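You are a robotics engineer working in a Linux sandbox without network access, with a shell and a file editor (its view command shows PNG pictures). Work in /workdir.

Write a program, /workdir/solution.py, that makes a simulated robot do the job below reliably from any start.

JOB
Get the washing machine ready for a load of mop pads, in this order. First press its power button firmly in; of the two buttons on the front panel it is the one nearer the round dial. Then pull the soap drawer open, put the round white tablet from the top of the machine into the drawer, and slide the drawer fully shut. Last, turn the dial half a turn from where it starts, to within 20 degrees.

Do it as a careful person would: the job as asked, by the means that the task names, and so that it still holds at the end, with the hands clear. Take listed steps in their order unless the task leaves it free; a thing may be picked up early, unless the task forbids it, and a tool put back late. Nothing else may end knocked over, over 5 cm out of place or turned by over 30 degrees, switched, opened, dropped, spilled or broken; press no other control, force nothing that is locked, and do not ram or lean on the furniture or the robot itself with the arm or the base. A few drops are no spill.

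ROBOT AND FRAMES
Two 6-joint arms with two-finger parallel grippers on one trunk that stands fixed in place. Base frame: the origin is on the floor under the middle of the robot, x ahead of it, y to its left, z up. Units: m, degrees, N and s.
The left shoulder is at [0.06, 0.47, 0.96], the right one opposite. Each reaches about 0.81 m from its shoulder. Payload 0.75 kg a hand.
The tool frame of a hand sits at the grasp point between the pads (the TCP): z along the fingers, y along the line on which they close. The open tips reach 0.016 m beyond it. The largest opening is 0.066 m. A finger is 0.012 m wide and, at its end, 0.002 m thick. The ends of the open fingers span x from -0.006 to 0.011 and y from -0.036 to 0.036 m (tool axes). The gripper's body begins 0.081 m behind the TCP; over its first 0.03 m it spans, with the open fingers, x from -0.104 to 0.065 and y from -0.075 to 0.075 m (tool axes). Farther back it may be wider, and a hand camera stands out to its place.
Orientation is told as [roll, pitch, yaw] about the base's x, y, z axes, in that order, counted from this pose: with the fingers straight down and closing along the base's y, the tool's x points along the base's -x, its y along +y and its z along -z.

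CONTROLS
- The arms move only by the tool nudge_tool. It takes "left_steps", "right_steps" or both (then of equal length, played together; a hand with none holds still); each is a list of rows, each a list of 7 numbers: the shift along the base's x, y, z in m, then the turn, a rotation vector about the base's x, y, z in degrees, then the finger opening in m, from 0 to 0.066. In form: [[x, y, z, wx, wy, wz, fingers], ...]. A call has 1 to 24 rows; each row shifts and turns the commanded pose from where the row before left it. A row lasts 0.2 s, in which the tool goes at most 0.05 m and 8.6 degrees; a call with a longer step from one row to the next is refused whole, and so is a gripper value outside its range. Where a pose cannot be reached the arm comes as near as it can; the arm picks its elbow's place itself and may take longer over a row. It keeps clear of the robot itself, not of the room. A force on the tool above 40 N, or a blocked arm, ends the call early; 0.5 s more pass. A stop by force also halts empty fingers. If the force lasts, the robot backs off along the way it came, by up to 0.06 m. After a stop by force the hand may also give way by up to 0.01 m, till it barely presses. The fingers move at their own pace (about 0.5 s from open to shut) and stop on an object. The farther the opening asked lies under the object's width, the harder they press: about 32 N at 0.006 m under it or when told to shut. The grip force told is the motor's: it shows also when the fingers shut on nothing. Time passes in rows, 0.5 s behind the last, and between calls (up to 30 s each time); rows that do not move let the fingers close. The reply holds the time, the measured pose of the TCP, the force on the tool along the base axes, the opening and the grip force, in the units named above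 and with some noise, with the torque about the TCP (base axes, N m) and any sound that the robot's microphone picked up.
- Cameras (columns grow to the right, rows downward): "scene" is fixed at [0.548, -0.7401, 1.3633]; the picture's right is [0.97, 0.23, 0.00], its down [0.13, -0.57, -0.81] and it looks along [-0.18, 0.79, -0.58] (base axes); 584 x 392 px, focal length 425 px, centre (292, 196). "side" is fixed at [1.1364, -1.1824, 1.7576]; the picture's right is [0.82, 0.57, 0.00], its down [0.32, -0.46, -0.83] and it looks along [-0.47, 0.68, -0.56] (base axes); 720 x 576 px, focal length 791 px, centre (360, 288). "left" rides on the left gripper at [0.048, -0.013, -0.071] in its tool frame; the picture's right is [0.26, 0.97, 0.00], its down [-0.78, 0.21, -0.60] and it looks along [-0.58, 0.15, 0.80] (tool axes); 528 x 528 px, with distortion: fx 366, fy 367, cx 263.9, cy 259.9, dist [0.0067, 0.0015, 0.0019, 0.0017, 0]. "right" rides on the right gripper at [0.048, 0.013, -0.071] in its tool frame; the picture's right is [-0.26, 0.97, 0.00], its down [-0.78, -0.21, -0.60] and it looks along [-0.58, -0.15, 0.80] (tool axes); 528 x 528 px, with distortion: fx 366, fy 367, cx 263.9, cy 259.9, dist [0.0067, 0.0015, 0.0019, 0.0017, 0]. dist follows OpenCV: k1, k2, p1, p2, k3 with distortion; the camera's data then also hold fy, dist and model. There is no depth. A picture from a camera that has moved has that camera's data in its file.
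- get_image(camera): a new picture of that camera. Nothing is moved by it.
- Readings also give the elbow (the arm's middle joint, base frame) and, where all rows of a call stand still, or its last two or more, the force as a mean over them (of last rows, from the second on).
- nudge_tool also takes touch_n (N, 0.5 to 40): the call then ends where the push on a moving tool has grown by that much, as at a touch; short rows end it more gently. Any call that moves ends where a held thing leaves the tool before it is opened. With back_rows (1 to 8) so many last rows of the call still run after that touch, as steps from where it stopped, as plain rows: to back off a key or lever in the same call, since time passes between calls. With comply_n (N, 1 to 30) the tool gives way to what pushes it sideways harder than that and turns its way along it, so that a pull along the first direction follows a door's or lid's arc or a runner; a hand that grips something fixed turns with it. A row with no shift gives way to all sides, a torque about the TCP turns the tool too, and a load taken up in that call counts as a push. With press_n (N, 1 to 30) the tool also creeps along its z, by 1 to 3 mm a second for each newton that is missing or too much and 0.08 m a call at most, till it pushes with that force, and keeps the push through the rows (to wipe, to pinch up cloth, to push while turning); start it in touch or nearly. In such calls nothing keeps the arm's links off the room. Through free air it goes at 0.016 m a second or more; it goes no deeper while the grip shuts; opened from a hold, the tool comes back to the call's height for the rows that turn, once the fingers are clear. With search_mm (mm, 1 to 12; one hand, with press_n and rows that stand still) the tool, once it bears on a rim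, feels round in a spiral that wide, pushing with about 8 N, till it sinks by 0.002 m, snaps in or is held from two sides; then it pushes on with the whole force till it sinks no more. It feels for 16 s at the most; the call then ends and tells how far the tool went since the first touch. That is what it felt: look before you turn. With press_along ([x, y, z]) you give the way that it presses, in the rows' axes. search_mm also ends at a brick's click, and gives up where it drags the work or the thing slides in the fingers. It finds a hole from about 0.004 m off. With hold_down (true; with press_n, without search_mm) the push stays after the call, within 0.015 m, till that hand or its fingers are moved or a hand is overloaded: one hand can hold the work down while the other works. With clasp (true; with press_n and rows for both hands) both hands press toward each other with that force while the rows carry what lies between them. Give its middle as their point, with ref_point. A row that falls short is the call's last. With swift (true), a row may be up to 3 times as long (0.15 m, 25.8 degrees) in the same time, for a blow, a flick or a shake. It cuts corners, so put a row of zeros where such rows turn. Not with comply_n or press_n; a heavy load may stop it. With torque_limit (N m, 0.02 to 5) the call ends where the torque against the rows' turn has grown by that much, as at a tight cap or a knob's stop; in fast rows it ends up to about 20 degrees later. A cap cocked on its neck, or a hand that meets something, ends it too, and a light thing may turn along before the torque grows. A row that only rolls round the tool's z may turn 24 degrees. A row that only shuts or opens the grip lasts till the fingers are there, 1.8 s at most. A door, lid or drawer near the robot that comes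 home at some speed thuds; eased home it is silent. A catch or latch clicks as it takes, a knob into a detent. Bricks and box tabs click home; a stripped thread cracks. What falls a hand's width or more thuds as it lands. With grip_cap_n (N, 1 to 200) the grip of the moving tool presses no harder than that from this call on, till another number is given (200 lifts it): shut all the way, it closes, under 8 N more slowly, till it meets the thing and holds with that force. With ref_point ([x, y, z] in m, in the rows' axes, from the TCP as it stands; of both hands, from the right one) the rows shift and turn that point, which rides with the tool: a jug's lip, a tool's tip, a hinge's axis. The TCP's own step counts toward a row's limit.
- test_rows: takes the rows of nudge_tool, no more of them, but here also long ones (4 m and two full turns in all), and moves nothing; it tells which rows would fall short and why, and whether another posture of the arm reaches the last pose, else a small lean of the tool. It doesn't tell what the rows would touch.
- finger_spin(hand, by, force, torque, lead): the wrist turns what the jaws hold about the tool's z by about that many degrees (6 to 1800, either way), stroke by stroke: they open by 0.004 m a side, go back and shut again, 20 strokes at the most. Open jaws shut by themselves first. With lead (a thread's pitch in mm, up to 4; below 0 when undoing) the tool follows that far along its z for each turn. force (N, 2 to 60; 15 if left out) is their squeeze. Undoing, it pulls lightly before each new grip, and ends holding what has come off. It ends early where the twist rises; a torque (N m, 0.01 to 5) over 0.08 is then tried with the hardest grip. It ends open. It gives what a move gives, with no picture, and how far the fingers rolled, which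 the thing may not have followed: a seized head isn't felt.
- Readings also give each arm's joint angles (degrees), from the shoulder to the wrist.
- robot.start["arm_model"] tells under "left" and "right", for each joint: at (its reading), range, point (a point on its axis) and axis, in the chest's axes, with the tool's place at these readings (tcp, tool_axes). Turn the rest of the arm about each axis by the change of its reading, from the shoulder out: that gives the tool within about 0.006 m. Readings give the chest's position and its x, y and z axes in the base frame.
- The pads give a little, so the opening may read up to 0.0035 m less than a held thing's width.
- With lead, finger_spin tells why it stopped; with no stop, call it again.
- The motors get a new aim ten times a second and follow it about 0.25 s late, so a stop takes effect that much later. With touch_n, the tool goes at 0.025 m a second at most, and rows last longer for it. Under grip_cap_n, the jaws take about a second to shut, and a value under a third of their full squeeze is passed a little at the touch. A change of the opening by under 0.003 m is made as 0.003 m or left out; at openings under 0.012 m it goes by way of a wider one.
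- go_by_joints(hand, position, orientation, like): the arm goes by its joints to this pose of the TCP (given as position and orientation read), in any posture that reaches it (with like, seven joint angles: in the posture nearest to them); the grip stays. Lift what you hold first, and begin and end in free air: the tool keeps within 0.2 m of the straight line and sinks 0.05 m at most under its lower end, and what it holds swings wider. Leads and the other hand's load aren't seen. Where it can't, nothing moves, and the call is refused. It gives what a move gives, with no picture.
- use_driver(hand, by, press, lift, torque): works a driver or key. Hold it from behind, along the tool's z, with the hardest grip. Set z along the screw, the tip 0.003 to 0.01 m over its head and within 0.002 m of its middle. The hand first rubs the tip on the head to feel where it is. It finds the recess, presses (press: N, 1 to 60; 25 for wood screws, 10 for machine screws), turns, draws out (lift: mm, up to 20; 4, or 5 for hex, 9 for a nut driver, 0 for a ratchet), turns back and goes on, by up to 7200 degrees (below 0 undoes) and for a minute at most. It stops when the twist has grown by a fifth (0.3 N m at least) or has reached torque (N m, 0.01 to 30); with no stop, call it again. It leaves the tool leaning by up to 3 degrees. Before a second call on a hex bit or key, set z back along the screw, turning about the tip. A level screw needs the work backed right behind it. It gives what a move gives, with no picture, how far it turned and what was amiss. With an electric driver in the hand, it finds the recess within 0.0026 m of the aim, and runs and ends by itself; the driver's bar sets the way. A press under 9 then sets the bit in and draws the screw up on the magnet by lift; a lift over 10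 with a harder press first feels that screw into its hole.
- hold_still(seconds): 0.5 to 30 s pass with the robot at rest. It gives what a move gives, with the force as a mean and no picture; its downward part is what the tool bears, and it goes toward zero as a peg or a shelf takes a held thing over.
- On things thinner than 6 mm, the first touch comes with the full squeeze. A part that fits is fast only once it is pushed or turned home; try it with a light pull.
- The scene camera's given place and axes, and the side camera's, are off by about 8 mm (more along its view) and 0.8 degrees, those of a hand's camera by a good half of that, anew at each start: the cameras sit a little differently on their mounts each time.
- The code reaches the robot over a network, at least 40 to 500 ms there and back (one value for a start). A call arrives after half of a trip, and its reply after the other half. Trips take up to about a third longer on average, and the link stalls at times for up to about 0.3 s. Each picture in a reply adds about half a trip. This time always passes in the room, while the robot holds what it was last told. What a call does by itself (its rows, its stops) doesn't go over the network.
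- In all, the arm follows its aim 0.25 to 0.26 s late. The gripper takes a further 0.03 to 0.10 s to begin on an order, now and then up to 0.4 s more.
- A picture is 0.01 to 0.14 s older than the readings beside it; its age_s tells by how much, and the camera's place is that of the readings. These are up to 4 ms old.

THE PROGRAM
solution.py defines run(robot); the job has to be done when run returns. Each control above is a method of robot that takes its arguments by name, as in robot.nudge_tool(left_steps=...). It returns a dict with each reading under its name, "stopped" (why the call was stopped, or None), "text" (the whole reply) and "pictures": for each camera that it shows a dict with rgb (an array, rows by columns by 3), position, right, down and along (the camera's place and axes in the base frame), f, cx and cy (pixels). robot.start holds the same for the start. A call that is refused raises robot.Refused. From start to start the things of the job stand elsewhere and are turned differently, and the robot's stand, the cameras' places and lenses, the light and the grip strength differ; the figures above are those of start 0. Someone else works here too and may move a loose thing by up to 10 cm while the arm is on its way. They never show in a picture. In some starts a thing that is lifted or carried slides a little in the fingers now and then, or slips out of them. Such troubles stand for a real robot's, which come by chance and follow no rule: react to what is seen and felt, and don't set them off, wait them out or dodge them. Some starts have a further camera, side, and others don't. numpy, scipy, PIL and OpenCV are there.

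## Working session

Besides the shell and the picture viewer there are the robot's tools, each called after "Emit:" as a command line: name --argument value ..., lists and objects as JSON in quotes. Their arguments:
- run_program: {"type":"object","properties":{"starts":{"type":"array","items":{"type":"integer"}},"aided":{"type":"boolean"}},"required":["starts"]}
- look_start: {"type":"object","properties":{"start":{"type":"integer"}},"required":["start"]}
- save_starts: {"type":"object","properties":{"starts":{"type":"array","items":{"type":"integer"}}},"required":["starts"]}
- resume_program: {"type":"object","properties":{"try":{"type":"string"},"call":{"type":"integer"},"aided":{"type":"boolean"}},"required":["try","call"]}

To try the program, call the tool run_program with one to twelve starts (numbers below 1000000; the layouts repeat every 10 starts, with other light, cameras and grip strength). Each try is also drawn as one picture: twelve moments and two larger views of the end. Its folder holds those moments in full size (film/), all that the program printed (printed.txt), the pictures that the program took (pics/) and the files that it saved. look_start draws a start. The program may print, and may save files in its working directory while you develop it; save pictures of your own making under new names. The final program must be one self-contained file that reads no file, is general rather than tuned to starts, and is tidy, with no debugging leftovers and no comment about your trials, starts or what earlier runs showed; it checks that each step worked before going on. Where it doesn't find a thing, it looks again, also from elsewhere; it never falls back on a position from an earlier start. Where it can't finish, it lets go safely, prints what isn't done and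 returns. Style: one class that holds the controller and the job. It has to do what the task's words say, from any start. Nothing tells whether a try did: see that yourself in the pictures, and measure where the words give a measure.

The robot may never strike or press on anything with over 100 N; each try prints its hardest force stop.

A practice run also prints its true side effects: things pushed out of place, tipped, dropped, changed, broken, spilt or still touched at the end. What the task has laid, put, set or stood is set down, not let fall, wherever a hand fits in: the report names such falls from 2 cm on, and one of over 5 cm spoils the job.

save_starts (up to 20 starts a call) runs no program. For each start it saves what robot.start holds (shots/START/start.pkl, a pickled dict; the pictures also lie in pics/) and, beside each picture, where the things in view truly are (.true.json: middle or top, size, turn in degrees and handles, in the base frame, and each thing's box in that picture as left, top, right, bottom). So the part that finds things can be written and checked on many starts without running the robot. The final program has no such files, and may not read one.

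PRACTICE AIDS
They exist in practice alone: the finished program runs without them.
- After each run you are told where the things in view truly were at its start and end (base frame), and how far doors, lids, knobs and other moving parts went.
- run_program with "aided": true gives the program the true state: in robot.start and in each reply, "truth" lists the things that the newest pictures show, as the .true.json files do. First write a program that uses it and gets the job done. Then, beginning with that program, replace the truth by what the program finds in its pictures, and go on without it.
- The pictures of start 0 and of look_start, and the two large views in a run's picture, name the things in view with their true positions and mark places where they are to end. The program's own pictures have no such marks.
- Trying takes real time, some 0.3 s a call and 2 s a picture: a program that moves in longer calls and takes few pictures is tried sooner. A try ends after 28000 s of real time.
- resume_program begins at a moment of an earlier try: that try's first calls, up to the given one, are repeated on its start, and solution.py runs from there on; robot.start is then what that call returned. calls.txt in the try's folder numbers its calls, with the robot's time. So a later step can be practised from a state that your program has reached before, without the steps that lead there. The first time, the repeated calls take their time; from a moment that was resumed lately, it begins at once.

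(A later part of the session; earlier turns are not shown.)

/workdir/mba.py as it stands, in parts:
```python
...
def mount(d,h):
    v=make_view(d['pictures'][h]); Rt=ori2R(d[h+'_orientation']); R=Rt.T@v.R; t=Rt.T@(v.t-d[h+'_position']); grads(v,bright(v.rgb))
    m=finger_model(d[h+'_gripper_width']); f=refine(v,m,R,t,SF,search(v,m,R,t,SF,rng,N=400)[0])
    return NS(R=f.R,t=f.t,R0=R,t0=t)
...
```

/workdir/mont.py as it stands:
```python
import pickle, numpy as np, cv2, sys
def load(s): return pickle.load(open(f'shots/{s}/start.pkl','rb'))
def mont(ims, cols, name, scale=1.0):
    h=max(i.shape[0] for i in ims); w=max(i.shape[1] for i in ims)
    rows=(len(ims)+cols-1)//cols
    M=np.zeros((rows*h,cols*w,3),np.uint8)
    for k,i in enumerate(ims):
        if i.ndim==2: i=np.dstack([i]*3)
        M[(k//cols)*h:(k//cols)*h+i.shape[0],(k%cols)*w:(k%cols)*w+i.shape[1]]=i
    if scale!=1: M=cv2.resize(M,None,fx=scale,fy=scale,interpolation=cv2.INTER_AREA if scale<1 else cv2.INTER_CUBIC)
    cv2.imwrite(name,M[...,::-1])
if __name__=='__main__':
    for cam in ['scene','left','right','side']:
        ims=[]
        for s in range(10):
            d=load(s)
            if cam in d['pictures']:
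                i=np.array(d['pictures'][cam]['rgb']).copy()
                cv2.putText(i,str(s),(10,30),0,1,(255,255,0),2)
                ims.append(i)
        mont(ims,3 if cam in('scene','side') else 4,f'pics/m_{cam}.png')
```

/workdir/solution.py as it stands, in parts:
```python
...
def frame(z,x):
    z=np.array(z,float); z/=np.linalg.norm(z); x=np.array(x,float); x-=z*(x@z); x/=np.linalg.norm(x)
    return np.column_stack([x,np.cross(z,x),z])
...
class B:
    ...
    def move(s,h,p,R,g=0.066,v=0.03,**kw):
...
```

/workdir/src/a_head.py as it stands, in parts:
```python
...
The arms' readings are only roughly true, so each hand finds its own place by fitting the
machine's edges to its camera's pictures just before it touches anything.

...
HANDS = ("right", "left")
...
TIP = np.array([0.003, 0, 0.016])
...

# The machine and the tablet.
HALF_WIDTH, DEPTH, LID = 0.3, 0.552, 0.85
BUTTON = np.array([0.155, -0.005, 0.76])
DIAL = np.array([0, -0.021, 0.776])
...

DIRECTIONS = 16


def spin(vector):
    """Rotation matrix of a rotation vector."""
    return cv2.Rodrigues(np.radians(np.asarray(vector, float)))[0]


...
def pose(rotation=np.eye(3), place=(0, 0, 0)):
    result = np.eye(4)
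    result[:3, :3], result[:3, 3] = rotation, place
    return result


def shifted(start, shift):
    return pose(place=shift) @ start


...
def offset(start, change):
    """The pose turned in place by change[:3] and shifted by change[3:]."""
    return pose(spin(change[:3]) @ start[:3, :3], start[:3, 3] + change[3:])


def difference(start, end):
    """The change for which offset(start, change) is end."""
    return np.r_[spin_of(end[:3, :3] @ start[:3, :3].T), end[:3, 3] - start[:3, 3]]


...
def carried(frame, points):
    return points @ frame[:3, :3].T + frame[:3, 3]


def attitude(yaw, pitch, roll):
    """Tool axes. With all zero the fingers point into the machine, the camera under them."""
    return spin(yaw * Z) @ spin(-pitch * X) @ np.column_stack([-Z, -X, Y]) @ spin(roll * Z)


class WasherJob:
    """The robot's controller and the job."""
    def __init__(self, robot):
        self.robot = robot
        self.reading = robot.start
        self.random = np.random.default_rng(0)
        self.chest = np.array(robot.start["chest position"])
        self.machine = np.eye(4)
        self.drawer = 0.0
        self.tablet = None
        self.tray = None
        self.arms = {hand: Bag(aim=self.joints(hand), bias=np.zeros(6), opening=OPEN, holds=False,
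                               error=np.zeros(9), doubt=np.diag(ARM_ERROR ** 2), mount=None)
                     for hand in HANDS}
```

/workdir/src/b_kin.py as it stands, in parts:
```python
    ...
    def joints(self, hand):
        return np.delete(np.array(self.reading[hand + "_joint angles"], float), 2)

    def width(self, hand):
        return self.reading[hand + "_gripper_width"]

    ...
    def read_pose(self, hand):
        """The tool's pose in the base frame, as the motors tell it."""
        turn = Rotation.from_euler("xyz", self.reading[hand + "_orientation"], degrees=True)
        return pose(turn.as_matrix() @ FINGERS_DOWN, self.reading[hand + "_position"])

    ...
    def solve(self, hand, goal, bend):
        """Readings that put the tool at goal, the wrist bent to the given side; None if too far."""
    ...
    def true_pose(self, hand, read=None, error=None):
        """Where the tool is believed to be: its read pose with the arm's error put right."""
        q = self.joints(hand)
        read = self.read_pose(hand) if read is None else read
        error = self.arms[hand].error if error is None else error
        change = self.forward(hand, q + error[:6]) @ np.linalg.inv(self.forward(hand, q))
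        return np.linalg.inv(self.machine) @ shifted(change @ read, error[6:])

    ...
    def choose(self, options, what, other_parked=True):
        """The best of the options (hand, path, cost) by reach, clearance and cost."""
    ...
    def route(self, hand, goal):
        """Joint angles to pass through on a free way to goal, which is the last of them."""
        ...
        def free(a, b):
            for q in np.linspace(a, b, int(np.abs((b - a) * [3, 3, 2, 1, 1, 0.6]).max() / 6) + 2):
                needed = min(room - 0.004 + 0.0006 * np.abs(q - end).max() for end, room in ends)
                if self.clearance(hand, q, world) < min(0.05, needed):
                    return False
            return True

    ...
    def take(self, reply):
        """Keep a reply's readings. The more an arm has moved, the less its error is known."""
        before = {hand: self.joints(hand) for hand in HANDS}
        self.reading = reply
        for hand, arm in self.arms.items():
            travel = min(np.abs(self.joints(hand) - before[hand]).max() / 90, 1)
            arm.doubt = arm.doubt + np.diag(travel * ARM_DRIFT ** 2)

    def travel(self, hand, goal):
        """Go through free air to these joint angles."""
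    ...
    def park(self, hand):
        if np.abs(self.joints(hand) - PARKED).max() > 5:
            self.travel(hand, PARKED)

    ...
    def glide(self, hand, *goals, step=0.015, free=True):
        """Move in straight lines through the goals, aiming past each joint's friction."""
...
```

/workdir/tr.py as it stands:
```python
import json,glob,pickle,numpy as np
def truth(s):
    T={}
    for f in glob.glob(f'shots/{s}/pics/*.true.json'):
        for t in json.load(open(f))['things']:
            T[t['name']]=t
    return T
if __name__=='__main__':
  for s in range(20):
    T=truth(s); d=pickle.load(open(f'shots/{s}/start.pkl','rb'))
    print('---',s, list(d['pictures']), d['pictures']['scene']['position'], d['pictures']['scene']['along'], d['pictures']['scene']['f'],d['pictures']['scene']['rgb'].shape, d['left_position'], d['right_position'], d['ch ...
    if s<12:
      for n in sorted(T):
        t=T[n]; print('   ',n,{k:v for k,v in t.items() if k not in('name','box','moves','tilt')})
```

```bash
cd /workdir/src && cat > c_see.py <<'EOF'
    # ---- Fitting edges to pictures ----

    @staticmethod
    def edge(start, end, dark, face, flank=(0, 0, 0), slack=0.001, spacing=0.004):
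        """Points along a straight edge that is darker toward dark.

        It shows when face is turned to the camera or, given a flank, when just one of them is.
        """
        start, end = np.array(start, float), np.array(end, float)
        count = int(np.linalg.norm(end - start) / spacing) + 1
        places = start + np.outer((np.arange(count) + 0.5) / count, end - start)
        return np.c_[places, np.tile(np.r_[(end - start) / count, dark, face, flank, slack], (count, 1))]

    @staticmethod
    def ring(middle, face, radius, dark_outside, slack, count, lean=0.0, outline=False):
        """Points along a round edge; with outline, only where it is a cylinder's silhouette."""
        first = np.cross(face, [0.6, 0.48, 0.64])
        out = np.array([spin(face * 360 * k / count) @ first for k in range(count)]) / np.linalg.norm(first)
        return np.c_[middle + radius * out, np.cross(face, out) * 2 * np.pi * radius / count,
                     out if dark_outside else -out, (1 - lean) * face + lean * out,
                     out * outline, np.full(count, slack)]

    @staticmethod
    def model(parts, solids=()):
        """Edges joined into one model; solids are boxes (low and high corner) that may hide them."""
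        table = np.vstack(parts)
        return Bag(places=table[:, :3], along=table[:, 3:6], dark=table[:, 6:9], face=table[:, 9:12],
                   flank=table[:, 12:15], slack=table[:, 15], solids=np.reshape(solids, (-1, 2, 3)),
                   part=np.repeat(np.arange(len(parts)), [len(part) for part in parts]))

    def finger_model(self, width):
        parts = []
        for side in (-1, 1):
            near, far = (np.array([x, side * width / 2, TIP[2]]) for x in (0.0078, -0.0021))
            outer, inner = np.array([0.199, side * 0.442, -1]), np.array([-0.352, side * 0.096, -1])
            corner = near + [0, side * 0.0015, 0]
            for start, end, dark in ((near - 0.001 * X, far + 0.001 * X, -Z),
                                     (corner + 0.002 * outer, corner + 0.025 * outer, -X),
                                     (far + 0.002 * inner, far + 0.045 * inner, side * Y)):
                parts.append(self.edge(start, end, dark, -Z, slack=0.0003, spacing=0.001))
        return self.model(parts)

    def drawer_edges(self, out, s=SHAPE):
        edge, front, back = self.edge, s.front - out, s.front_back - out
        parts = [edge((s.handle_left, s.handle_y - out, z), (s.handle_right, s.handle_y - out, z), -Z, -Y)
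                 for z in (s.handle_low,)]
        if out < 0.015:
            return parts + [edge((s.drawer_left, front, z), (s.drawer_right, front, z), dark, -Y, slack=0.0012)
                            for z, dark in ((s.panel_top, Z), (s.panel_low, -Z))] + [
                edge((s.drawer_right, front, 0.733), (s.drawer_right, front, 0.821), X, -Y)]
        parts += [edge((s.drawer_left, y, s.front_top), (s.drawer_right, y, s.front_top), dark, Z)
                  for y, dark in ((front, -Y), (back, Y))]
        for x, side in product((s.wall0, s.wall1, s.wall2, s.wall3), (-1, 1)):
            x += side * s.wall / 2
            parts.append(edge((x, back + 0.012, s.rim), (x, min(-0.001, 0.17 - out), s.rim), side * X, Z))
        return parts

    def machine_model(self, out=None, s=SHAPE):
        edge, half = self.edge, HALF_WIDTH
        out = self.drawer if out is None else out
        display = [(x, -0.0005, z) for x, z in ((0.1301, 0.7809), (0.2782, 0.7809), (0.2782, 0.8104), (0.1301, 0.8104))]
        lid = [(x, y, LID) for x, y in ((-0.2988, 0.0068), (0.2988, 0.0068), (0.2988, DEPTH), (-0.2988, DEPTH))]
        parts = []
        for k, outward in enumerate((-Y, X, Y, -X)):
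            parts.append(edge(display[k - 4], display[k - 3], (Z, -X, -Z, X)[k], -Y, slack=0.0004, spacing=0.002))
            parts.append(edge(lid[k - 4], lid[k - 3], outward + Z, outward, Z, slack=0.0015))
        for side in (-1, 1):
            x, flank = side * half, side * X
            parts += [edge((x, 0.0015, 0.03), (x, 0.0015, 0.72), flank - Y, -Y, flank, 0.0015, 0.006),
                      edge((x, DEPTH, 0.03), (x, DEPTH, 0.82), flank + Y, Y, flank, 0.003, 0.016),
                      edge((x, 0, 0.022), (x, DEPTH, 0.022), -Z, flank, slack=0.004, spacing=0.016)]
        parts.append(edge((-half, 0, 0.022), (half, 0, 0.022), -Z, -Y, slack=0.004, spacing=0.016))
        left = -0.29 if out < 0.015 else -0.07
        for start, y, z, dark in ((-0.07, s.front, s.panel_top, Z), (-0.07, s.front, s.panel_low, -Z),
                                  (left, 0.0068, s.lid_low, -Z), (left, 0.0015, s.body_top, Z)):
            parts.append(edge((start, y, z), (0.29, y, z), dark, -Y, slack=0.0012))
        parts += [edge((s.panel_left, s.front, 0.733), (s.panel_left, s.front, 0.821), -X, -Y),
                  self.ring((0, 0.0026, 0.4432), -Y, 0.23, False, 0.001, 240, lean=0.7),
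                  self.ring((0, s.dial_y, DIAL[2]), -Y, s.dial_r, False, 0.0005, 50)]
        solids = [(-0.297, 0.009, 0, 0.297, 0.549, 0.847), (-0.294, 0.006 - out, 0.732, -0.083, 0.015 - out, 0.823),
                  (-0.265, 0.006 - out, 0.74, -0.096, 0.02, 0.8), (-0.02, -0.018, 0.756, 0.02, 0, 0.796),
                  (-0.237, -0.023 - out, 0.745, -0.133, 0.006 - out, 0.759)]
        return self.model(parts + self.drawer_edges(out, s), solids)

    @staticmethod
    def pixels(view, points):
        """Where points given in the camera's own frame lie in its picture."""
        return points[..., :2] / np.maximum(points[..., 2:], 1e-3) * view.focus + view.centre

    @staticmethod
    def find_edges(view, shade):
        """Give the view its gradients and, for each direction, the distance to such an edge."""
        view.slope = np.dstack([cv2.Sobel(shade, cv2.CV_32F, 1, 0), cv2.Sobel(shade, cv2.CV_32F, 0, 1)]) / 8
        smooth = cv2.GaussianBlur(view.slope, (0, 0), 0.9) * 4000
        edges = cv2.Canny(*(smooth[..., k].astype(np.int16) for k in (0, 1)), 43, 72, L2gradient=True) > 0
        heading = np.arctan2(-smooth[..., 1], -smooth[..., 0]) * DIRECTIONS / (2 * np.pi)
        view.distance = np.zeros((DIRECTIONS, *edges.shape), np.uint8)
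        for k in range(DIRECTIONS):
            alike = np.abs((heading - k + DIRECTIONS / 2) % DIRECTIONS - DIRECTIONS / 2) < 0.9
            _, labels, stats, _ = cv2.connectedComponentsWithStats((edges & alike & view.free).astype(np.uint8))
            stray = stats[:, cv2.CC_STAT_AREA] < 7
            stray[0] = True
            view.distance[k] = np.minimum(cv2.distanceTransform(stray[labels].astype(np.uint8), cv2.DIST_L2, 3), 255)

    def sight(self, view, model, camera, margin=0):
        """The model's points in sight: their numbers, pixels, normals, lengths and weights."""
        rays = camera[:3, 3] - model.places
        local = -rays @ camera[:3, :3]
        at, size = self.pixels(view, local), np.array(view.free.shape[::-1])
        facing = (model.face * rays).sum(1) / np.linalg.norm(rays, axis=1)
        seen = np.where(model.flank.any(1), (facing > 0) != ((model.flank * rays).sum(1) > 0), facing > 0.15)
        seen &= (local[:, 2] > 0.02) & ((at > 3 - margin) & (at < size - 4 + margin)).all(1)
        which = np.flatnonzero(seen)
        if not margin:
            which = which[view.free[at[which, 1].astype(int), at[which, 0].astype(int)]]
        for solid in model.solids:
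            cuts = (solid[:, None] - model.places[which]) / (rays[which] + 1e-9)
            which = which[np.maximum(cuts.min(0).max(1), 0) > np.minimum(cuts.max(0).min(1), 1)]
        local, at = local[which], at[which]
        along = self.pixels(view, local + model.along[which] @ camera[:3, :3]) - at
        length = np.linalg.norm(along, axis=1) + 1e-9
        normal = along[:, ::-1] * [-1, 1] / length[:, None]
        darkward = self.pixels(view, local + 1e-4 * model.dark[which] @ camera[:3, :3]) - at
        normal *= np.sign((darkward * normal).sum(1))[:, None]
        part = model.part[which]
        weight = length / np.sqrt(25 * np.maximum(25, np.bincount(part, length, 1)[part]))
        return Bag(which=which, at=at, local=local, normal=normal, length=length, weight=weight)

    def probes(self, view, model, camera, margin, count=220):
        """An even sample of the points in sight, with the direction of each one's edge."""
        seen = self.sight(view, model, camera, margin)
        if len(seen.which) < 10:
            return None
        total = np.cumsum(seen.weight * np.minimum(1, 0.0015 / model.slack[seen.which]) ** 0.5)
        picks = np.searchsorted(total, np.linspace(0, total[-1], count + 2)[1:-1])
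        heading = np.arctan2(seen.normal[picks, 1], seen.normal[picks, 0]) * DIRECTIONS / (2 * np.pi)
        return Bag(places=model.places[seen.which[picks]], total=total[-1],
                   direction=np.round(heading).astype(int) % DIRECTIONS)

    def agreement(self, view, probes, turns, places, tolerance):
        """How near the probes lie to edges, from 0 to 1, for each of many camera poses."""
        at = np.round(self.pixels(view, (probes.places - places[:, None]) @ turns)).astype(int)
        inside = np.clip(at, 0, np.array(view.free.shape[::-1]) - 1)
        columns, rows = inside[..., 0], inside[..., 1]
        nearness = 1 / (1 + (view.distance[probes.direction, rows, columns] * (2 / tolerance)) ** 2)
        return np.where((inside == at).all(-1) & view.free[rows, columns], nearness, 0.3).mean(1)

    def search(self, view, model, doubt):
        """Likely offsets of the camera from its believed pose, by an evolving random search."""
        probes = self.probes(view, model, view.pose, 40)
        if probes is None:
            return []
        spread, firmness = np.linalg.cholesky(doubt).T, np.linalg.inv(doubt)
        tries, found = self.random.normal(size=(4000, 6)) @ spread * 1.1, []
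        for stage, tolerance in enumerate((24, 16, 11, 8, 5, 3.5, 3.5)):
            turns = Rotation.from_rotvec(tries[:, :3], degrees=True).as_matrix() @ view.pose[:3, :3]
            worth = self.agreement(view, probes, turns, view.pose[:3, 3] + tries[:, 3:], tolerance)
            best = tries[np.argsort(0.004 * (tries @ firmness * tries).sum(1) - worth)[:60]]
            found.append(best[0])
            a, b, c = best[self.random.integers(0, 60, (3, 1200))]
            tries = np.vstack([best, a + 0.35 * (b - c) * self.random.normal(size=(1200, 1))
                               + self.random.normal(size=(1200, 6)) @ spread * 0.25 * 0.7 ** stage])
        return found[2::2]

    @staticmethod
    def nearest_edge(view, seen, reach):
        """For each point, how far along its normal the picture's edge lies, and if there is one."""
        steps = np.arange(-reach - 1, reach + 2.0)
        tangent = seen.normal[:, ::-1] * [-1, 1]
        slope = 0
        for aside in (-2, 0, 2):
            at = (seen.at + aside * tangent)[:, None] + steps[:, None] * seen.normal[:, None]
            slope = slope + cv2.remap(view.slope, at.astype(np.float32), None, cv2.INTER_LINEAR) / 3
        fall, askew = -(slope * seen.normal[:, None]).sum(2), np.abs((slope * tangent[:, None]).sum(2))
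        before, here, after = fall[:, :-2], fall[:, 1:-1], fall[:, 2:]
        peak = (here >= before) & (here > after) & (here > view.faint) & (askew[:, 1:-1] < 0.45 * here)
        worth = peak * np.sqrt(np.abs(here)) * np.exp(-(steps[1:-1] / reach) ** 2)
        best = np.arange(len(worth)), worth.argmax(1)
        bend = np.minimum(before[best] - 2 * here[best] + after[best], -1e-9)
        return steps[1:-1][best[1]] + np.clip((before[best] - after[best]) / bend / 2, -0.5, 0.5), worth[best] > 0

    def refine(self, view, model, doubt, change):
        """Robust least squares for the camera's offset, starting from change."""
        firmness = np.linalg.inv(doubt)
        for reach in (7, 5, 4, 3, 3):
            camera = offset(view.pose, change)
            seen = self.sight(view, model, camera)
            if len(seen.which) < 8:
                return None
            miss, found = self.nearest_edge(view, seen, reach)
            depth, across = seen.local[:, 2:], seen.normal * view.focus
            pull = np.c_[across, -(across * seen.local[:, :2]).sum(1, keepdims=True) / depth] / depth @ camera[:3, :3].T
            effect = np.c_[np.radians(np.cross(pull, model.places[seen.which] - camera[:3, 3])), -pull]
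            scatter = np.hypot(model.slack[seen.which] * view.focus[0] / depth[:, 0], 0.5)
            step = np.zeros(6)
            for _ in range(4):
                stray = (miss - effect @ step) / np.maximum(1.2 * scatter, 0.3 * reach)
                weight = found * seen.weight / scatter ** 2 / (1 + stray ** 2)
                left = np.linalg.inv(effect.T * weight @ effect + firmness)
                step = left @ (effect.T * weight @ miss - firmness @ change)
            change, miss = change + step, miss - effect @ step
        good = found & (np.abs(miss) < np.maximum(2 * scatter, 1.5))
        share = seen.weight @ good / seen.weight.sum()
        return Bag(change=change, doubt=left, share=share, length=seen.length @ good, seen=seen, good=good, weight=weight, miss=miss, effect=effect,
                   worth=share - 0.004 * change @ firmness @ change)

    def fit(self, view, model, doubt):
        """The camera's offset that brings the model's edges onto the picture's, or None."""
        fits = [self.refine(view, model, doubt, start) for start in [np.zeros(6)] + self.search(view, model, doubt)]
        return max(filter(None, fits), key=lambda fit: fit.worth, default=None)

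    # ---- Looking ----

    @staticmethod
    def develop(picture):
        """A picture without its distortion, with the camera's given pose in the base frame."""
        focus, centre = (picture["f"], picture.get("fy", picture["f"])), (picture["cx"], picture["cy"])
        lens = np.array([[focus[0], 0, centre[0]], [0, focus[1], centre[1]], [0, 0, 1]])
        rgb = np.ascontiguousarray(picture["rgb"], np.uint8)
        if "dist" in picture:
            maps = cv2.initUndistortRectifyMap(lens, np.array(picture["dist"], float), None, lens,
                                               rgb.shape[1::-1], cv2.CV_32F)
            rgb = cv2.remap(rgb, *maps, cv2.INTER_LINEAR, borderMode=cv2.BORDER_REPLICATE)
        axes = Rotation.from_matrix(np.column_stack([picture[axis] for axis in ("right", "down", "along")]))
        logs = np.log(cv2.GaussianBlur(rgb.astype(np.float32), (0, 0), 1) + 25)
        return Bag(rgb=rgb, focus=np.array(focus), centre=np.array(centre), free=np.ones(rgb.shape[:2], bool),
                   given=pose(axes.as_matrix(), picture["position"]), faint=0.01,
                   light=logs.mean(2), white=1.8 * logs[..., 2] - 0.8 * logs[..., 0])

    def find_mount(self, hand, picture):
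        """Find how the camera really sits on the hand, from the outline of the open fingers."""
        view = self.develop(picture)
        view.pose = np.linalg.inv(self.read_pose(hand)) @ view.given
        self.find_edges(view, view.light)
        fit = self.fit(view, self.finger_model(self.width(hand)), np.diag(np.repeat([0.3, 0.0035], 3) ** 2))
        self.arms[hand].given_mount = view.pose
        self.arms[hand].mount = offset(view.pose, fit.change) if fit else view.pose
        return fit is not None and fit.share > 0.7

    def hide_hand(self, view, hand):
        """Mark the fingers, and what they hold, as no part of the scene."""
        arm, mask = self.arms[hand], np.zeros(view.free.shape, np.uint8)
        hulls = [(hull + [0, self.width(hand) / 2, 0]) * [1, side, 1]
                 for hull in (FINGER_HULL[:7], FINGER_HULL[3:]) for side in (-1, 1)]
        if arm.holds:
            hulls.append(self.ring((0.003, 0, 0.007), arm.mount[:3, 2], 0.026, True, 0, 16)[:, :3])
        for hull in hulls:
            at = self.pixels(view, carried(np.linalg.inv(arm.mount), hull))
            cv2.fillConvexPoly(mask, cv2.convexHull(np.clip(at, -2e4, 2e4).astype(np.int32)), 1)
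        view.free = cv2.dilate(mask, np.ones((11, 11), np.uint8)) == 0

    def view(self, camera, picture=None):
        """A picture made ready for fitting, with the camera's believed pose."""
        view = self.develop(picture or self.robot.get_image(camera=camera)["pictures"][camera])
        view.camera = camera
        if camera in HANDS:
            self.hide_hand(view, camera)
        self.find_edges(view, view.white)
        view.pose = self.camera_pose(view)
        return view

    def camera_pose(self, view, error=None):
        if view.camera not in HANDS:
            return np.linalg.inv(self.machine) @ view.given
        arm = self.arms[view.camera]
        return self.true_pose(view.camera, view.given @ np.linalg.inv(arm.given_mount), error) @ arm.mount

    def camera_doubt(self, view):
        """Covariance of a camera's pose and, for a hand's, how the arm's errors shift it."""
        if view.camera not in HANDS:
            return np.diag(np.repeat([0.6, 0.007], 3) ** 2), None
        arm = self.arms[view.camera]
        effect = np.column_stack([difference(view.pose, self.camera_pose(view, arm.error + step)) / 1e-4
                                  for step in 1e-4 * np.eye(9)])
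        return effect @ arm.doubt @ effect.T + np.diag(np.repeat([0.15, 0.0005], 3) ** 2), effect

    def register(self, view):
        """Fit the machine to a view, put its pose right and learn the arm's error from it."""
        doubt, effect = self.camera_doubt(view)
        fit = view.fit = self.fit(view, self.machine_model(), doubt)
        if fit is None or fit.share < 0.45 or fit.length < 200:
            return False
        view.pose = offset(view.pose, fit.change)
        if effect is not None:
            arm = self.arms[view.camera]
            gain = arm.doubt @ effect.T @ np.linalg.inv(doubt)
            arm.error = arm.error + gain @ fit.change
            arm.doubt = arm.doubt - gain @ (doubt - fit.doubt) @ gain.T
        return True

EOF
python - <<'EOF'
s=open('a_head.py').read()
s=s.replace('''DIRECTIONS = 16
''','''DIRECTIONS = 16
SHAPE = Bag(front=0.0032, front_back=0.018, front_top=0.826, handle_left=-0.24, handle_right=-0.13, handle_y=-0.026, handle_low=0.74,
            drawer_left=-0.293, drawer_right=-0.0797, panel_top=0.8258, panel_low=0.7287, wall0=-0.267, wall1=-0.183, wall2=-0.138, wall3=-0.094,
            wall=0.003, rim=0.805, lid_low=0.8304, body_top=0.7248, panel_left=-0.076, dial_y=-0.0211, dial_r=0.0204)
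''')
s=s.replace('''
# The machine and the tablet.''','''FINGER_HULL = np.array([(8, 0, 16), (-2.2, 0, 16), (8, 2, 16), (16.5, 20, -26), (16.5, 4, -26), (-26, 6, -48),
                        (-26, 28, -48), (28, 6, -48), (28, 28, -48), (-20, 7, -65), (-20, 28, -65),
                        (15, 7, -65), (15, 28, -65)]) / 1000
# How far an arm may be from its readings (six joints, then a shift) and how that drifts in a long move.
ARM_ERROR = np.array([0.8, 0.8, 1.0, 2.2, 2.5, 2.2, 0.005, 0.005, 0.004])
ARM_DRIFT = np.array([0.4, 0.4, 0.5, 1.2, 1.2, 1.2, 0.002, 0.002, 0.002])

# The machine and the tablet.''')
open('a_head.py','w').write(s)
EOF
cat > tour.py <<'EOF'
    def run(self):
        import pickle
        T={t['name']:t for t in self.robot.start['truth']}
        d=T['washing machine program dial']; n=np.round(np.array(d['axis'])); n/=np.linalg.norm(n)
        self.machine=pose(np.column_stack([np.cross(n,Z),n,Z]),[d['pivot'][0],d['pivot'][1],0])
        L=[]
        def shot(h):
            p=self.robot.get_image(camera=h)['pictures'][h]
            L.append((h,p,{k:v for k,v in self.reading.items() if k not in('pictures','truth')}))
            v=self.view(h,p); ok=self.register(v); f=v.fit
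            print(h,ok,f and round(f.share,2),self.arms[h].error[:6].round(1),(self.arms[h].error[6:]*1000).round(0))
        try:
            for h in HANDS:
                self.find_mount(h,self.robot.start['pictures'][h]); self.register(self.view(h,self.robot.start['pictures'][h]))
            for h in HANDS: self.park(h)
            for h in HANDS:
                if h=='right': P=[((0.1,-0.2,0.9),(0,30,0)),((0.1,-0.12,0.8),(0,20,0)),((0.0,-0.12,0.8),(10,10,80)),((0,-0.12,0.8),(10,10,-80)),((-0.1,-0.14,0.8),(25,15,80)),((-0.1,-0.14,0.8),(25,15,-80)),((-0.15,-0.14,0.9),(10,70,0)),((-0.15,-0.14,0.88),(0,80,90)),((-0.15,-0.14,0.88),(0,80,-90)),((0.1,-0.08,0.95),(-20,65,0)),((0.1,-0.2,0.9),(0,30,0))]
                else: P=[((-0.22,-0.1,0.92),(-80,65,0)),((-0.22,-0.08,0.88),(-70,70,0)),((-0.22,-0.14,0.9),(-60,60,70)),((-0.22,-0.14,0.9),(-70,60,-70)),((-0.25,-0.14,0.88),(-70,30,0)),((-0.25,0.0,0.96),(-80,55,0)),((-0.22,-0.1,0.92),(-80,65,0))]
                for p,a in P:
                    g=pose(attitude(*a),p)
                    try:
                        o=self.choose([Bag(hand=h,path=[g],cost=0)],'x'); self.travel(h,o.q[0]); shot(h)
                        for dd in ([0.02,0,0],[-0.0,0,0.02]):
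                            g2=shifted(g,dd); self.glide(h,g2); print('   err',(difference(g2,self.true_pose(h))[3:]*1000).round(1),end=' ')
                            self.glide(h,g); print((difference(g,self.true_pose(h))[3:]*1000).round(1))
                        shot(h)
                    except (RuntimeError,self.robot.Refused) as e: print(p,a,e)
                self.park(h)
        finally:
            pickle.dump(L,open('log.pkl','wb'))


def run(robot):
    WasherJob(robot).run()
EOF
cat a_head.py b_kin.py c_see.py tour.py > ../solution.py; cd ..; cat > fake.py <<'EOF'
import pickle,numpy as np
from types import SimpleNamespace as Bag
from tr import truth
np.set_printoptions(precision=3,suppress=True,linewidth=200)
def job(S,s,true=True):
    d=pickle.load(open(f'shots/{s}/start.pkl','rb')); j=S.WasherJob(Bag(start=d))
    if true:
        t=truth(s)['washing machine program dial']; n=np.round(np.array(t['axis'])); n/=np.linalg.norm(n)
        j.machine=S.pose(np.column_stack([np.cross(n,S.Z),n,S.Z]),[t['pivot'][0],t['pivot'][1],0])
    return j
EOF
python - <<'EOF'
import solution as S, time, numpy as np
from fake import job
for s in range(10):
    j=job(S,s); t=time.time()
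    for h in S.HANDS:
        ok=j.find_mount(h,j.robot.start['pictures'][h]); v=j.view(h,j.robot.start['pictures'][h]); r=j.register(v)
        print(s,h,ok,r,round(v.fit.share,2),int(v.fit.length),j.arms[h].error[:6],j.arms[h].error[6:]*1000, np.abs(j.solve(h,j.true_pose(h),1)-j.joints(h)).max().round(2),len(j.route(h,S.PARKED)))
    print(time.time()-t)
EOF
```

```text
0 right True True 0.88 1784 [-0.022 -0.1   -0.187 -0.44   1.131 -0.656] [ 0.925 -0.055  1.153] 0.05 1
0 left True True 0.74 679 [ 0.231  0.003 -0.04   0.192 -0.169  0.007] [-0.631 -0.899  0.065] 0.2 1
1.2718284130096436
1 right True True 0.84 1605 [-0.038 -0.437 -0.185  1.177  0.403 -0.217] [-1.445 -1.683  0.611] 0.07 1
1 left True True 0.76 1195 [ 0.59   0.225  0.271 -5.279  2.847  4.556] [-2.706 -4.911  0.983] 0.14 1
1.2285525798797607
2 right True True 0.86 1804 [ 0.455 -0.524 -0.18  -0.612 -0.822  0.344] [-4.375 -0.539 -0.313] 0.1 1
2 left True True 0.7 1222 [ 0.296 -0.32  -0.004  2.443 -1.896 -0.742] [-2.844  3.043 -1.401] 0.08 1
1.263218879699707
3 right True True 0.84 1766 [-0.569 -0.368 -0.263  3.721  1.35   0.901] [ 1.442 -2.703  1.353] 0.13 1
3 left True True 0.83 926 [-0.038 -0.073  0.056  0.056  1.922 -2.149] [1.312 0.503 0.83 ] 0.12 1
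1.3760545253753662
4 right True True 0.87 1454 [ 0.161 -0.945 -0.042  1.049 -2.182 -0.031] [-6.396 -2.425 -1.104] 0.05 1
4 left True True 0.84 937 [-0.567  0.084  0.369  0.752  3.845 -2.026] [2.827 1.922 0.783] 0.22 1
1.3848390579223633
5 right True True 0.9 1685 [-0.353 -0.306 -0.184  1.287  1.039  1.901] [-0.22  -1.188  0.99 ] 0.05 1
5 left True True 0.7 994 [ 0.012 -0.176  0.171  1.135  0.171  0.592] [-1.987  2.63  -0.826] 0.13 1
1.3702037334442139
6 right True True 0.84 1379 [-0.146  0.035 -0.155  1.461  1.483 -2.157] [ 2.568 -1.604  1.324] 0.07 1
6 left True True 0.7 528 [ 0.043  0.073 -0.048 -5.508 -1.061  0.348] [ 0.015 -0.649 -0.369] 0.06 1
1.3390774726867676
7 right True True 0.9 1617 [ 0.261 -0.28  -0.291 -1.944  1.162  2.75 ] [-2.472  2.777  1.455] 0.07 1
7 left True True 0.69 1015 [ 0.036 -0.621 -0.317  4.266 -2.936  5.44 ] [-8.369  6.938 -2.394] 0.07 1
1.3363242149353027
8 right True True 0.87 1743 [-0.012 -0.23  -0.101  0.851  0.185 -0.729] [-0.249 -1.268  0.288] 0.12 1
8 left True True 0.95 1697 [ 0.235 -0.142 -0.036 -0.473  2.771 -4.112] [1.334 0.891 1.457] 0.09 1
1.3728663921356201
9 right True True 0.76 1419 [-0.234  0.032 -0.162 -0.704  2.581  2.082] [0.908 1.447 2.11 ] 0.09 1
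9 left True True 0.78 620 [-0.026  0.133  0.042  1.636 -0.107 -1.088] [ 1.097 -0.236 -0.137] 0.16 1
1.3306083679199219
```

Emit:
run_program --starts '[1,7,3]' --aided true

```text
start 1: the program ran to its end; ended at 193 s after 175 calls; force stops 0; side effects: none; picture: runs/008_start1/film.png
truly, at the start (base frame, m): washing machine power button middle [0.681, -0.238, 0.76], slid to -0.0 (shut 0.0, open 0.002); washing machine soap drawer middle [0.503, 0.058, 0.77], slid to 0.0 (shut 0.0, open 0.2); laundry tablet middle [0.707, -0.187, 0.86], turned 64.0 degrees; washing machine program dial middle [0.566, -0.134, 0.776], turned to -0.0 degrees (shut 0.0, open 315.0)
truly, at the end (base frame, m): washing machine power button middle [0.681, -0.238, 0.76], slid to -0.0 (shut 0.0, open 0.002); washing machine soap drawer middle [0.503, 0.058, 0.77], slid to 0.0 (shut 0.0, open 0.2); laundry tablet middle [0.707, -0.187, 0.86], turned 64.0 degrees; washing machine program dial middle [0.566, -0.134, 0.776], turned to -0.0 degrees (shut 0.0, open 315.0)
truly, parts that move: washing machine power button slides from 0 (shut) to 2 (open) mm: -0 at the start, -0 to -0 on the way, -0 at the end; washing machine soap drawer slides from 0 (shut) to 200 (open) mm: 0 at the start, 0 to 0 on the way, 0 at the end; washing machine program dial turns from 0 (shut) to 315 (open) degrees: -0 at the start, -0 to -0 on the way, -0 at the end; washing machine start button slides from 0 (shut) to 2 (open) mm: -0 at the start, -0 to -0 on the way, -0 at the end; washing machine door turns from 0 (shut) to 130 (open) degrees: 0 at the start, 0 to 0 on the way, 0 at the end
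ight True 0.87 [-0.1  0.1  0.2  1.   0.2 -1. ] [-3. -6. -2.]
right True 0.93 [-0.   0.2 -0.5  1.2  0.1 -0.9] [-4. -6.  1.]
   err [ 0.7 -0.1  1. ] [-1.1 -1.  -1.7]
   err [ 1.  -0.2 -3. ] [ 0.1  1.1 -0.5]
right True 0.92 [-0.   0.2 -0.6  1.1  0.1 -0.9] [-4. -6.  1.]
right True 0.77 [ 0.   0.3 -0.7  1.6 -0.1 -0.6] [-4. -5.  1.]
   err [0.3 0.7 1.1] [-0.9 -0.2  0.5]
   err [-0.4 -0.9  0.4] [ 1.4  0.8 -0.5]
right True 0.77 [ 0.   0.3 -0.7  1.4 -0.1 -0.4] [-4. -4.  1.]
right True 0.9 [ 0.2  0.5 -0.6  0.8 -0.4 -0.4] [-4. -4.  1.]
   err [0.1 1.5 0.8] [-0.8 -1.5 -2.6]
   err [-1.3 -0.8  0.3] [0.1 0.3 0.1]
right True 0.87 [-0.1  0.2 -0.5  1.1 -0.4 -0.9] [-4. -6.  1.]
right True 0.96 [ 0.1  0.2 -0.6  1.2  0.3 -0.2] [-2. -7.  2.]
   err [-0.  -0.7 -1.4] [-0.6  0.3  2.6]
   err [ 0.4 -0.3 -1.4] [-1.   0.4  0.1]
right True 0.94 [ 0.1  0.3 -0.5  1.1  0.  -0. ] [-2. -7.  2.]
right True 0.95 [ 0.2  0.4 -0.5  0.7 -0.3 -0.1] [-1. -7. -0.]
   err [ 1.2 -0.2 -1.1] [0.8 1.4 0.4]
   err [ 0.  -0.9 -0.4] [ 0.8 -0.2  0. ]
right True 0.95 [ 0.2  0.4 -0.4  0.8 -0.4 -0.2] [-1. -6. -0.]
left True 0.68 [ 0.8  0.   0.4 -4.4  3.6  4. ] [-3. -4.  2.]
   err [-2.5 -0.5 -2.3] [ 2.5 -0.9 -0.5]
   err [-0.1 -0.4 -0.5] [ 0.3 -1.5  0.6]
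left True 0.68 [ 0.8  0.1  0.5 -4.5  3.4  4.2] [-3. -4.  2.]
left True 0.78 [ 0.8 -0.   0.5 -4.6  3.5  4.2] [-3. -4.  2.]
   err [-1.3 -0.9 -1.2] [ 1.5  0.7 -0.1]
   err [-0.1 -0.1  0.5] [ 0.4 -0.9  0.1]
left True 0.75 [ 0.8 -0.1  0.4 -4.4  3.7  4.2] [-3. -4.  3.]
left True 0.63 [ 0.9 -0.1  0.5 -4.5  3.9  4. ] [-3. -4.  3.]
   err [-0.2 -0.8 -1.6] [ 1.1 -0.6 -0.4]
   err [-0.1 -0.6  0.9] [-1.  -0.2 -0.9]
left True 0.65 [ 0.9 -0.1  0.4 -4.5  3.9  4. ] [-3. -4.  3.]
left True 0.93 [ 0.9  0.3  0.3 -5.4  2.7  4.9] [-3. -5.  1.]
   err [-0.5 -0.3 -1.4] [ 0.4 -0.8 -0.3]
   err [-1.4 -0.7 -0.5] [-1.  -1.1 -2.3]
left True 0.87 [ 0.8  0.3  0.3 -5.4  2.8  4.9] [-3. -5.  1.]
left True 0.89 [ 1.2  0.4  0.6 -6.   2.9  5.6] [ 1. -3. -1.]
   err [ 0.6 -0.2 -0.8] [ 0.9  0.4 -1.7]
   err [-0.1  0.6 -0.6] [-0.3 -0.9 -0.1]
left True 0.83 [ 1.1  0.3  0.7 -6.1  2.6  5.8] [ 2. -3. -0.]
left True 0.65 [ 1.3  0.4  0.5 -4.8  2.9  4.6] [ 5. -0. -1.]
   err [-0.1  0.3 -0.8] [ 0.6  0.8 -1. ]
   err [0.2 0.7 0.1] [ 1.2 -1.5  1. ]
left True 0.73 [ 1.3  0.3  0.4 -4.6  2.9  4.3] [ 6.  0. -0.]
left True 0.67 [ 1.5  0.3  0.4 -4.8  3.   4.9] [ 5.  1. -0.]
   err [-1.8  0.5 -0.1] [ 2.1 -0.6 -0.9]
   err [ 0.8 -0.3  0.5] [ 0.4 -1.4  0.5]
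left True 0.67 [ 1.6  0.3  0.4 -4.9  3.2  5.1] [5. 1. 0.]

start 7: the program ran to its end; ended at 209 s after 175 calls; force stops 0; side effects: none; picture: runs/008_start7/film.png
truly, at the start (base frame, m): washing machine power button middle [0.681, -0.238, 0.76], slid to -0.0 (shut 0.0, open 0.002); washing machine soap drawer middle [0.503, 0.058, 0.77], slid to 0.0 (shut 0.0, open 0.2); laundry tablet middle [0.441, 0.105, 0.86], turned 170.0 degrees; washing machine program dial middle [0.566, -0.134, 0.776], turned to -0.0 degrees (shut 0.0, open 315.0); tablet tray middle [0.681, 0.026, 0.862], turned -135.0 degrees
truly, at the end (base frame, m): washing machine power button middle [0.681, -0.238, 0.76], slid to -0.0 (shut 0.0, open 0.002); washing machine soap drawer middle [0.503, 0.058, 0.77], slid to 0.0 (shut 0.0, open 0.2); laundry tablet middle [0.441, 0.105, 0.86], turned 170.0 degrees; washing machine program dial middle [0.566, -0.134, 0.776], turned to -0.0 degrees (shut 0.0, open 315.0)
truly, parts that move: washing machine power button slides from 0 (shut) to 2 (open) mm: -0 at the start, -0 to -0 on the way, -0 at the end; washing machine soap drawer slides from 0 (shut) to 200 (open) mm: 0 at the start, 0 to 0 on the way, 0 at the end; washing machine program dial turns from 0 (shut) to 315 (open) degrees: -0 at the start, -0 to -0 on the way, -0 at the end; washing machine start button slides from 0 (shut) to 2 (open) mm: -0 at the start, -0 to -0 on the way, -0 at the end; washing machine door turns from 0 (shut) to 130 (open) degrees: 0 at the start, 0 to 0 on the way, 0 at the end
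2.8] [-3. -2. -2.]
right True 0.91 [ 0.6  0.4 -0.7 -2.2  0.8  2.9] [-5. -2. -1.]
   err [-1.9  0.2 -0.1] [0.6 1.1 1.8]
   err [-0.4  0.  -0.5] [-0.6  0.3  0.8]
right True 0.9 [ 0.6  0.4 -0.8 -2.2  0.9  2.9] [-5. -2. -0.]
right True 0.79 [ 0.6  0.5 -0.9 -1.9  0.8  3.2] [-5. -1. -0.]
   err [-0.7 -0.1  0.8] [-0.5 -0.3  1.4]
   err [-1.1 -0.  -0.9] [0.9 0.5 0.6]
right True 0.75 [ 0.7  0.5 -1.  -1.9  0.9  3.3] [-5. -1. -0.]
right True 0.91 [ 0.8  0.7 -0.9 -2.2  0.6  3.5] [-5. -0. -1.]
   err [-0.4  1.   0.1] [1.5 0.3 1. ]
   err [-1.1  0.6 -0.2] [-1.6  0.5  0.8]
right True 0.91 [ 0.8  0.6 -0.9 -2.3  0.6  3.6] [-5. -0. -1.]
right True 0.95 [ 0.9  0.7 -1.2 -2.3  0.9  3.9] [-3. -2.  1.]
   err [-0.7 -0.  -1.1] [0.1 0.6 0.4]
   err [-0.6  0.2 -1.1] [-1.4  0.4  1.1]
right True 0.87 [ 0.9  0.8 -1.1 -2.5  0.5  3.9] [-3. -2.  0.]
right True 0.97 [ 0.8  0.9 -1.3 -2.3  0.4  3.6] [-3. -2. -1.]
   err [ 1.  -0.3 -0.8] [ 0.1  0.  -0. ]
   err [-0.8 -1.1 -0. ] [0.5 0.9 0.6]
right True 0.96 [ 0.7  0.8 -1.2 -2.2  0.4  3.6] [-3. -1. -2.]
left True 0.72 [ 0.4 -0.8  0.3  3.4 -3.5  5.7] [-11.  10.  -2.]
   err [-0.6  2.1 -1.9] [ 1.1 -1.9  0.1]
   err [-0.9 -1.5  0.7] [-0.5 -2.8 -0.4]
left True 0.72 [ 0.4 -0.9  0.3  3.2 -3.5  5.9] [-11.  11.  -2.]
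left True 0.79 [ 0.3 -0.8  0.3  3.6 -3.5  5.6] [-12.  11.  -2.]
   err [-1. -0. -1.] [ 1.  -0.5  0.9]
   err [ 0.4 -0.1 -0.1] [ 0.1 -1.9  0.9]
left True 0.76 [ 0.2 -1.   0.2  3.8 -3.1  5.3] [-12.  11.  -1.]
left True 0.62 [ 0.3 -1.   0.3  3.7 -3.2  5. ] [-12.  11.  -1.]
   err [ 1.1  0.5 -2.4] [-1.4 -2.2  0.4]
   err [-0.9  1.1 -0.2] [-0.8  1.3  2.5]
left True 0.65 [ 0.3 -1.   0.2  3.7 -3.1  4.9] [-12.  10.  -1.]
left True 0.94 [ 0.1 -0.7 -0.1  4.4 -3.2  4.8] [-11.   6.  -2.]
   err [-0.4  1.4 -1.4] [-0.7 -0.7  1.4]
   err [ 0.8 -2.3 -0.4] [ 0.7 -1.8  0.7]
left True 0.91 [ 0.  -0.6 -0.2  4.4 -3.   4.8] [-11.   6.  -1.]
left True 0.82 [-0.2 -0.5  0.5  4.6 -3.4  4.2] [-12.   5.   0.]
   err [ 0.2  0.7 -1.9] [-0.6 -0.2 -0.1]
   err [ 0.2 -1.3  0.3] [-0.2 -0.6  1.3]
left True 0.87 [-0.2 -0.4  0.5  4.6 -3.3  4.1] [-12.   5.  -0.]
left True 0.76 [-0.7 -0.5  0.2  3.9 -3.9  4.3] [-13.   5.   0.]
   err [-1.   0.2 -1.6] [ 0.8  0.1 -0. ]
   err [-0.5 -0.2  0.1] [ 0.3 -0.6  1.3]
left True 0.75 [-0.7 -0.5  0.1  3.9 -3.8  4.3] [-13.   5.   1.]
left True 0.72 [-0.7 -0.8  0.2  4.1 -3.6  4.2] [-15.   6.   0.]
   err [-1.4 -1.  -0.9] [ 0.3 -0.5 -0.4]
   err [ 0.1 -0.3  1.2] [-1.  -0.3 -0.5]
left True 0.72 [-0.5 -0.9  0.1  4.1 -3.3  4.4] [-16.   7.   0.]

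start 3: the program ran to its end; ended at 219 s after 177 calls; force stops 0; side effects: none; picture: runs/008_start3/film.png
truly, at the start (base frame, m): washing machine power button middle [0.681, -0.238, 0.76], slid to -0.0 (shut 0.0, open 0.002); washing machine soap drawer middle [0.503, 0.059, 0.77], slid to 0.0 (shut 0.0, open 0.2); laundry tablet middle [0.656, -0.152, 0.86], turned -57.0 degrees; washing machine program dial middle [0.566, -0.134, 0.776], turned to -0.0 degrees (shut 0.0, open 315.0)
truly, at the end (base frame, m): washing machine power button middle [0.681, -0.238, 0.76], slid to -0.0 (shut 0.0, open 0.002); washing machine soap drawer middle [0.503, 0.059, 0.77], slid to 0.0 (shut 0.0, open 0.2); laundry tablet middle [0.656, -0.152, 0.86], turned -57.0 degrees; washing machine program dial middle [0.566, -0.134, 0.776], turned to -0.0 degrees (shut 0.0, open 315.0)
truly, parts that move: washing machine power button slides from 0 (shut) to 2 (open) mm: -0 at the start, -0 to -0 on the way, -0 at the end; washing machine soap drawer slides from 0 (shut) to 200 (open) mm: 0 at the start, 0 to 0 on the way, 0 at the end; washing machine program dial turns from 0 (shut) to 315 (open) degrees: -0 at the start, -0 to -0 on the way, -0 at the end; washing machine start button slides from 0 (shut) to 2 (open) mm: -0 at the start, -0 to -0 on the way, -0 at the end; washing machine door turns from 0 (shut) to 130 (open) degrees: 0 at the start, 0 to 0 on the way, 0 at the end
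rue 0.87 [-0.8  0.1 -0.1  3.1  1.7  0.2] [ 0. -8. -1.]
right True 0.93 [-0.5  0.2 -0.7  4.   1.6 -0. ] [ 1. -9.  2.]
   err [-0.3 -0.8 -2.6] [ 1.3 -0.9 -1.3]
   err [ 0.3  1.5 -0.3] [1.  1.2 2.1]
right True 0.91 [-0.5  0.2 -0.8  4.   1.7 -0.1] [ 1. -9.  2.]
right True 0.77 [-0.5  0.2 -0.9  4.1  1.3  0.4] [ 1. -9.  2.]
   err [-0.7  0.7  0.3] [ 1.   1.7 -0.1]
   err [ 0.3 -1.5 -1.6] [-1.6  0.7  1.7]
right True 0.8 [-0.4  0.3 -0.9  3.9  1.2  0.7] [ 1. -8.  2.]
right True 0.86 [-0.6  0.3 -0.8  3.9  1.4  0. ] [ 1. -9.  2.]
   err [ 0.4 -0.5  0.4] [-0.2  0.1  1.4]
   err [-0.8  0.1 -1.3] [-1.5  0.2  0.2]
right True 0.88 [-0.7  0.3 -0.8  4.   1.3 -0.2] [  1. -10.   2.]
right True 0.98 [-0.6  0.3 -0.9  4.4  1.9  0.4] [  3. -11.   3.]
   err [-0.8  0.3 -1.2] [ 0.6  1.9 -1.1]
   err [-0.9  1.5 -1.3] [-1.3  0.5  1.1]
right True 0.91 [-0.5  0.4 -0.7  4.2  1.5  0.4] [  3. -10.   2.]
right True 0.93 [-0.3  0.4 -0.4  3.6  1.5  0.5] [  4. -10.   0.]
   err [ 1.1  0.4 -0.4] [ 1.3 -0.4 -1.8]
   err [ 0.2  0.2 -1.1] [-1.3  0.6  1.4]
right True 0.94 [-0.3  0.4 -0.3  3.6  1.4  0.5] [  3. -10.   0.]
left True 0.69 [ 0.1 -0.3  0.2  0.2  2.2 -2.1] [1. 2. 2.]
   err [-0.8  0.1  0.2] [-0.3 -1.8 -0.5]
   err [0.5 1.2 0.5] [ 0.9  0.4 -0.4]
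left True 0.74 [ 0.2 -0.5  0.2  0.2  2.5 -1.9] [0. 2. 2.]
left True 0.73 [ 0.3 -0.5  0.3  0.2  2.6 -1.9] [-1.  2.  3.]
   err [-1.5 -0.8  0.3] [ 1.7 -0.5  1.2]
   err [-1.2 -1.3 -1. ] [-0.4 -1.3  0.5]
left True 0.73 [ 0.3 -0.5  0.3  0.2  2.7 -1.8] [-1.  2.  3.]
left True 0.65 [ 0.4 -0.5  0.3  0.1  2.5 -2. ] [-1.  2.  3.]
   err [-1.3 -0.7 -1.4] [-0.3 -1.7  0.9]
   err [-0.1 -2.3 -0.7] [-0.8 -0.8 -0.5]
left True 0.65 [ 0.4 -0.6  0.2  0.2  2.7 -2.1] [-1.  2.  3.]
left True 0.96 [ 0.2 -0.1  0.2 -0.2  1.8 -1.5] [-0.  0.  2.]
   err [-0.8 -0.3 -2.3] [-0.7  0.2  0.7]
   err [-0.3  0.4 -0.8] [-0.2  0.2  1.5]
left True 0.9 [ 0.2 -0.1  0.1 -0.2  1.9 -1.5] [-0. -0.  2.]
left True 0.83 [ 0.3  0.1  0.2 -0.4  2.1 -1.4] [ 2.  1. -0.]
   err [-1.8  0.2 -1.6] [ 1.2 -0.5 -1.8]
   err [-1.1 -1.6 -0. ] [ 0.1 -1.7  0.2]
left True 0.87 [ 0.2  0.1  0.2 -0.5  2.1 -1.4] [ 2.  1. -0.]
left True 0.68 [ 0.1  0.1 -0.1 -0.1  1.9 -2. ] [ 3.  3. -0.]
   err [-0.2 -1.8 -2.5] [0.9 0.4 0.3]
   err [-0.6  0.2 -0. ] [ 0.5 -1.4 -1.4]
left True 0.7 [ 0.1  0.1 -0.2  0.   2.  -2.1] [3. 3. 0.]
left True 0.7 [ 0.3 -0.2 -0.2  0.3  2.5 -2.1] [2. 4. 0.]
   err [-1.5 -1.7 -1.6] [ 1.3 -0.   0. ]
   err [-1.2 -2.2 -0.5] [-0.3 -0.2 -1.8]
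left True 0.72 [ 0.4 -0.3 -0.3  0.3  2.7 -1.9] [2. 4. 1.]
```

```bash
cd /workdir && cat > rp.py <<'EOF'
import pickle,glob,cv2,numpy as np
from fake import *
from mont import mont
def draw(S,j,v,m=None,fit=None,cam=None):
    im=v.rgb.copy(); im[~v.free]=im[~v.free]*0.7+np.array([0,0,70])
    m=m or j.machine_model(); fit=fit or getattr(v,'fit',None); seen=j.sight(v,m,v.pose if cam is None else cam)
    good=set(fit.seen.which[fit.good]) if fit else set()
    for a,b in zip(seen.which,seen.at): cv2.circle(im,tuple(int(round(q)) for q in b),1,(0,200,0) if a in good else (255,0,0),-1)
    return im
def tour(S,run,s):
    j=job(S,s)
    for h in S.HANDS: j.find_mount(h,j.robot.start['pictures'][h]); j.register(j.view(h,j.robot.start['pictures'][h]))
    for h,p,rd in pickle.load(open(f'runs/{run}_start{s}/log.pkl','rb')):
        j.take(rd); v=j.view(h,p); v.doubt=j.camera_doubt(v)[0]; v.prior=v.pose; v.ok=j.register(v); yield j,v
if __name__=='__main__':
    import solution as S
    ims=[draw(S,j,v) for k,(j,v) in enumerate(tour(S,'008',7)) if k%2==0]
    mont([ims[i] for i in (0,1,2,3,4,5,6,7,8,10,12,13)],4,'pics/m.png',0.9); print(len(ims))
EOF
python rp.py
```

```text
18
```

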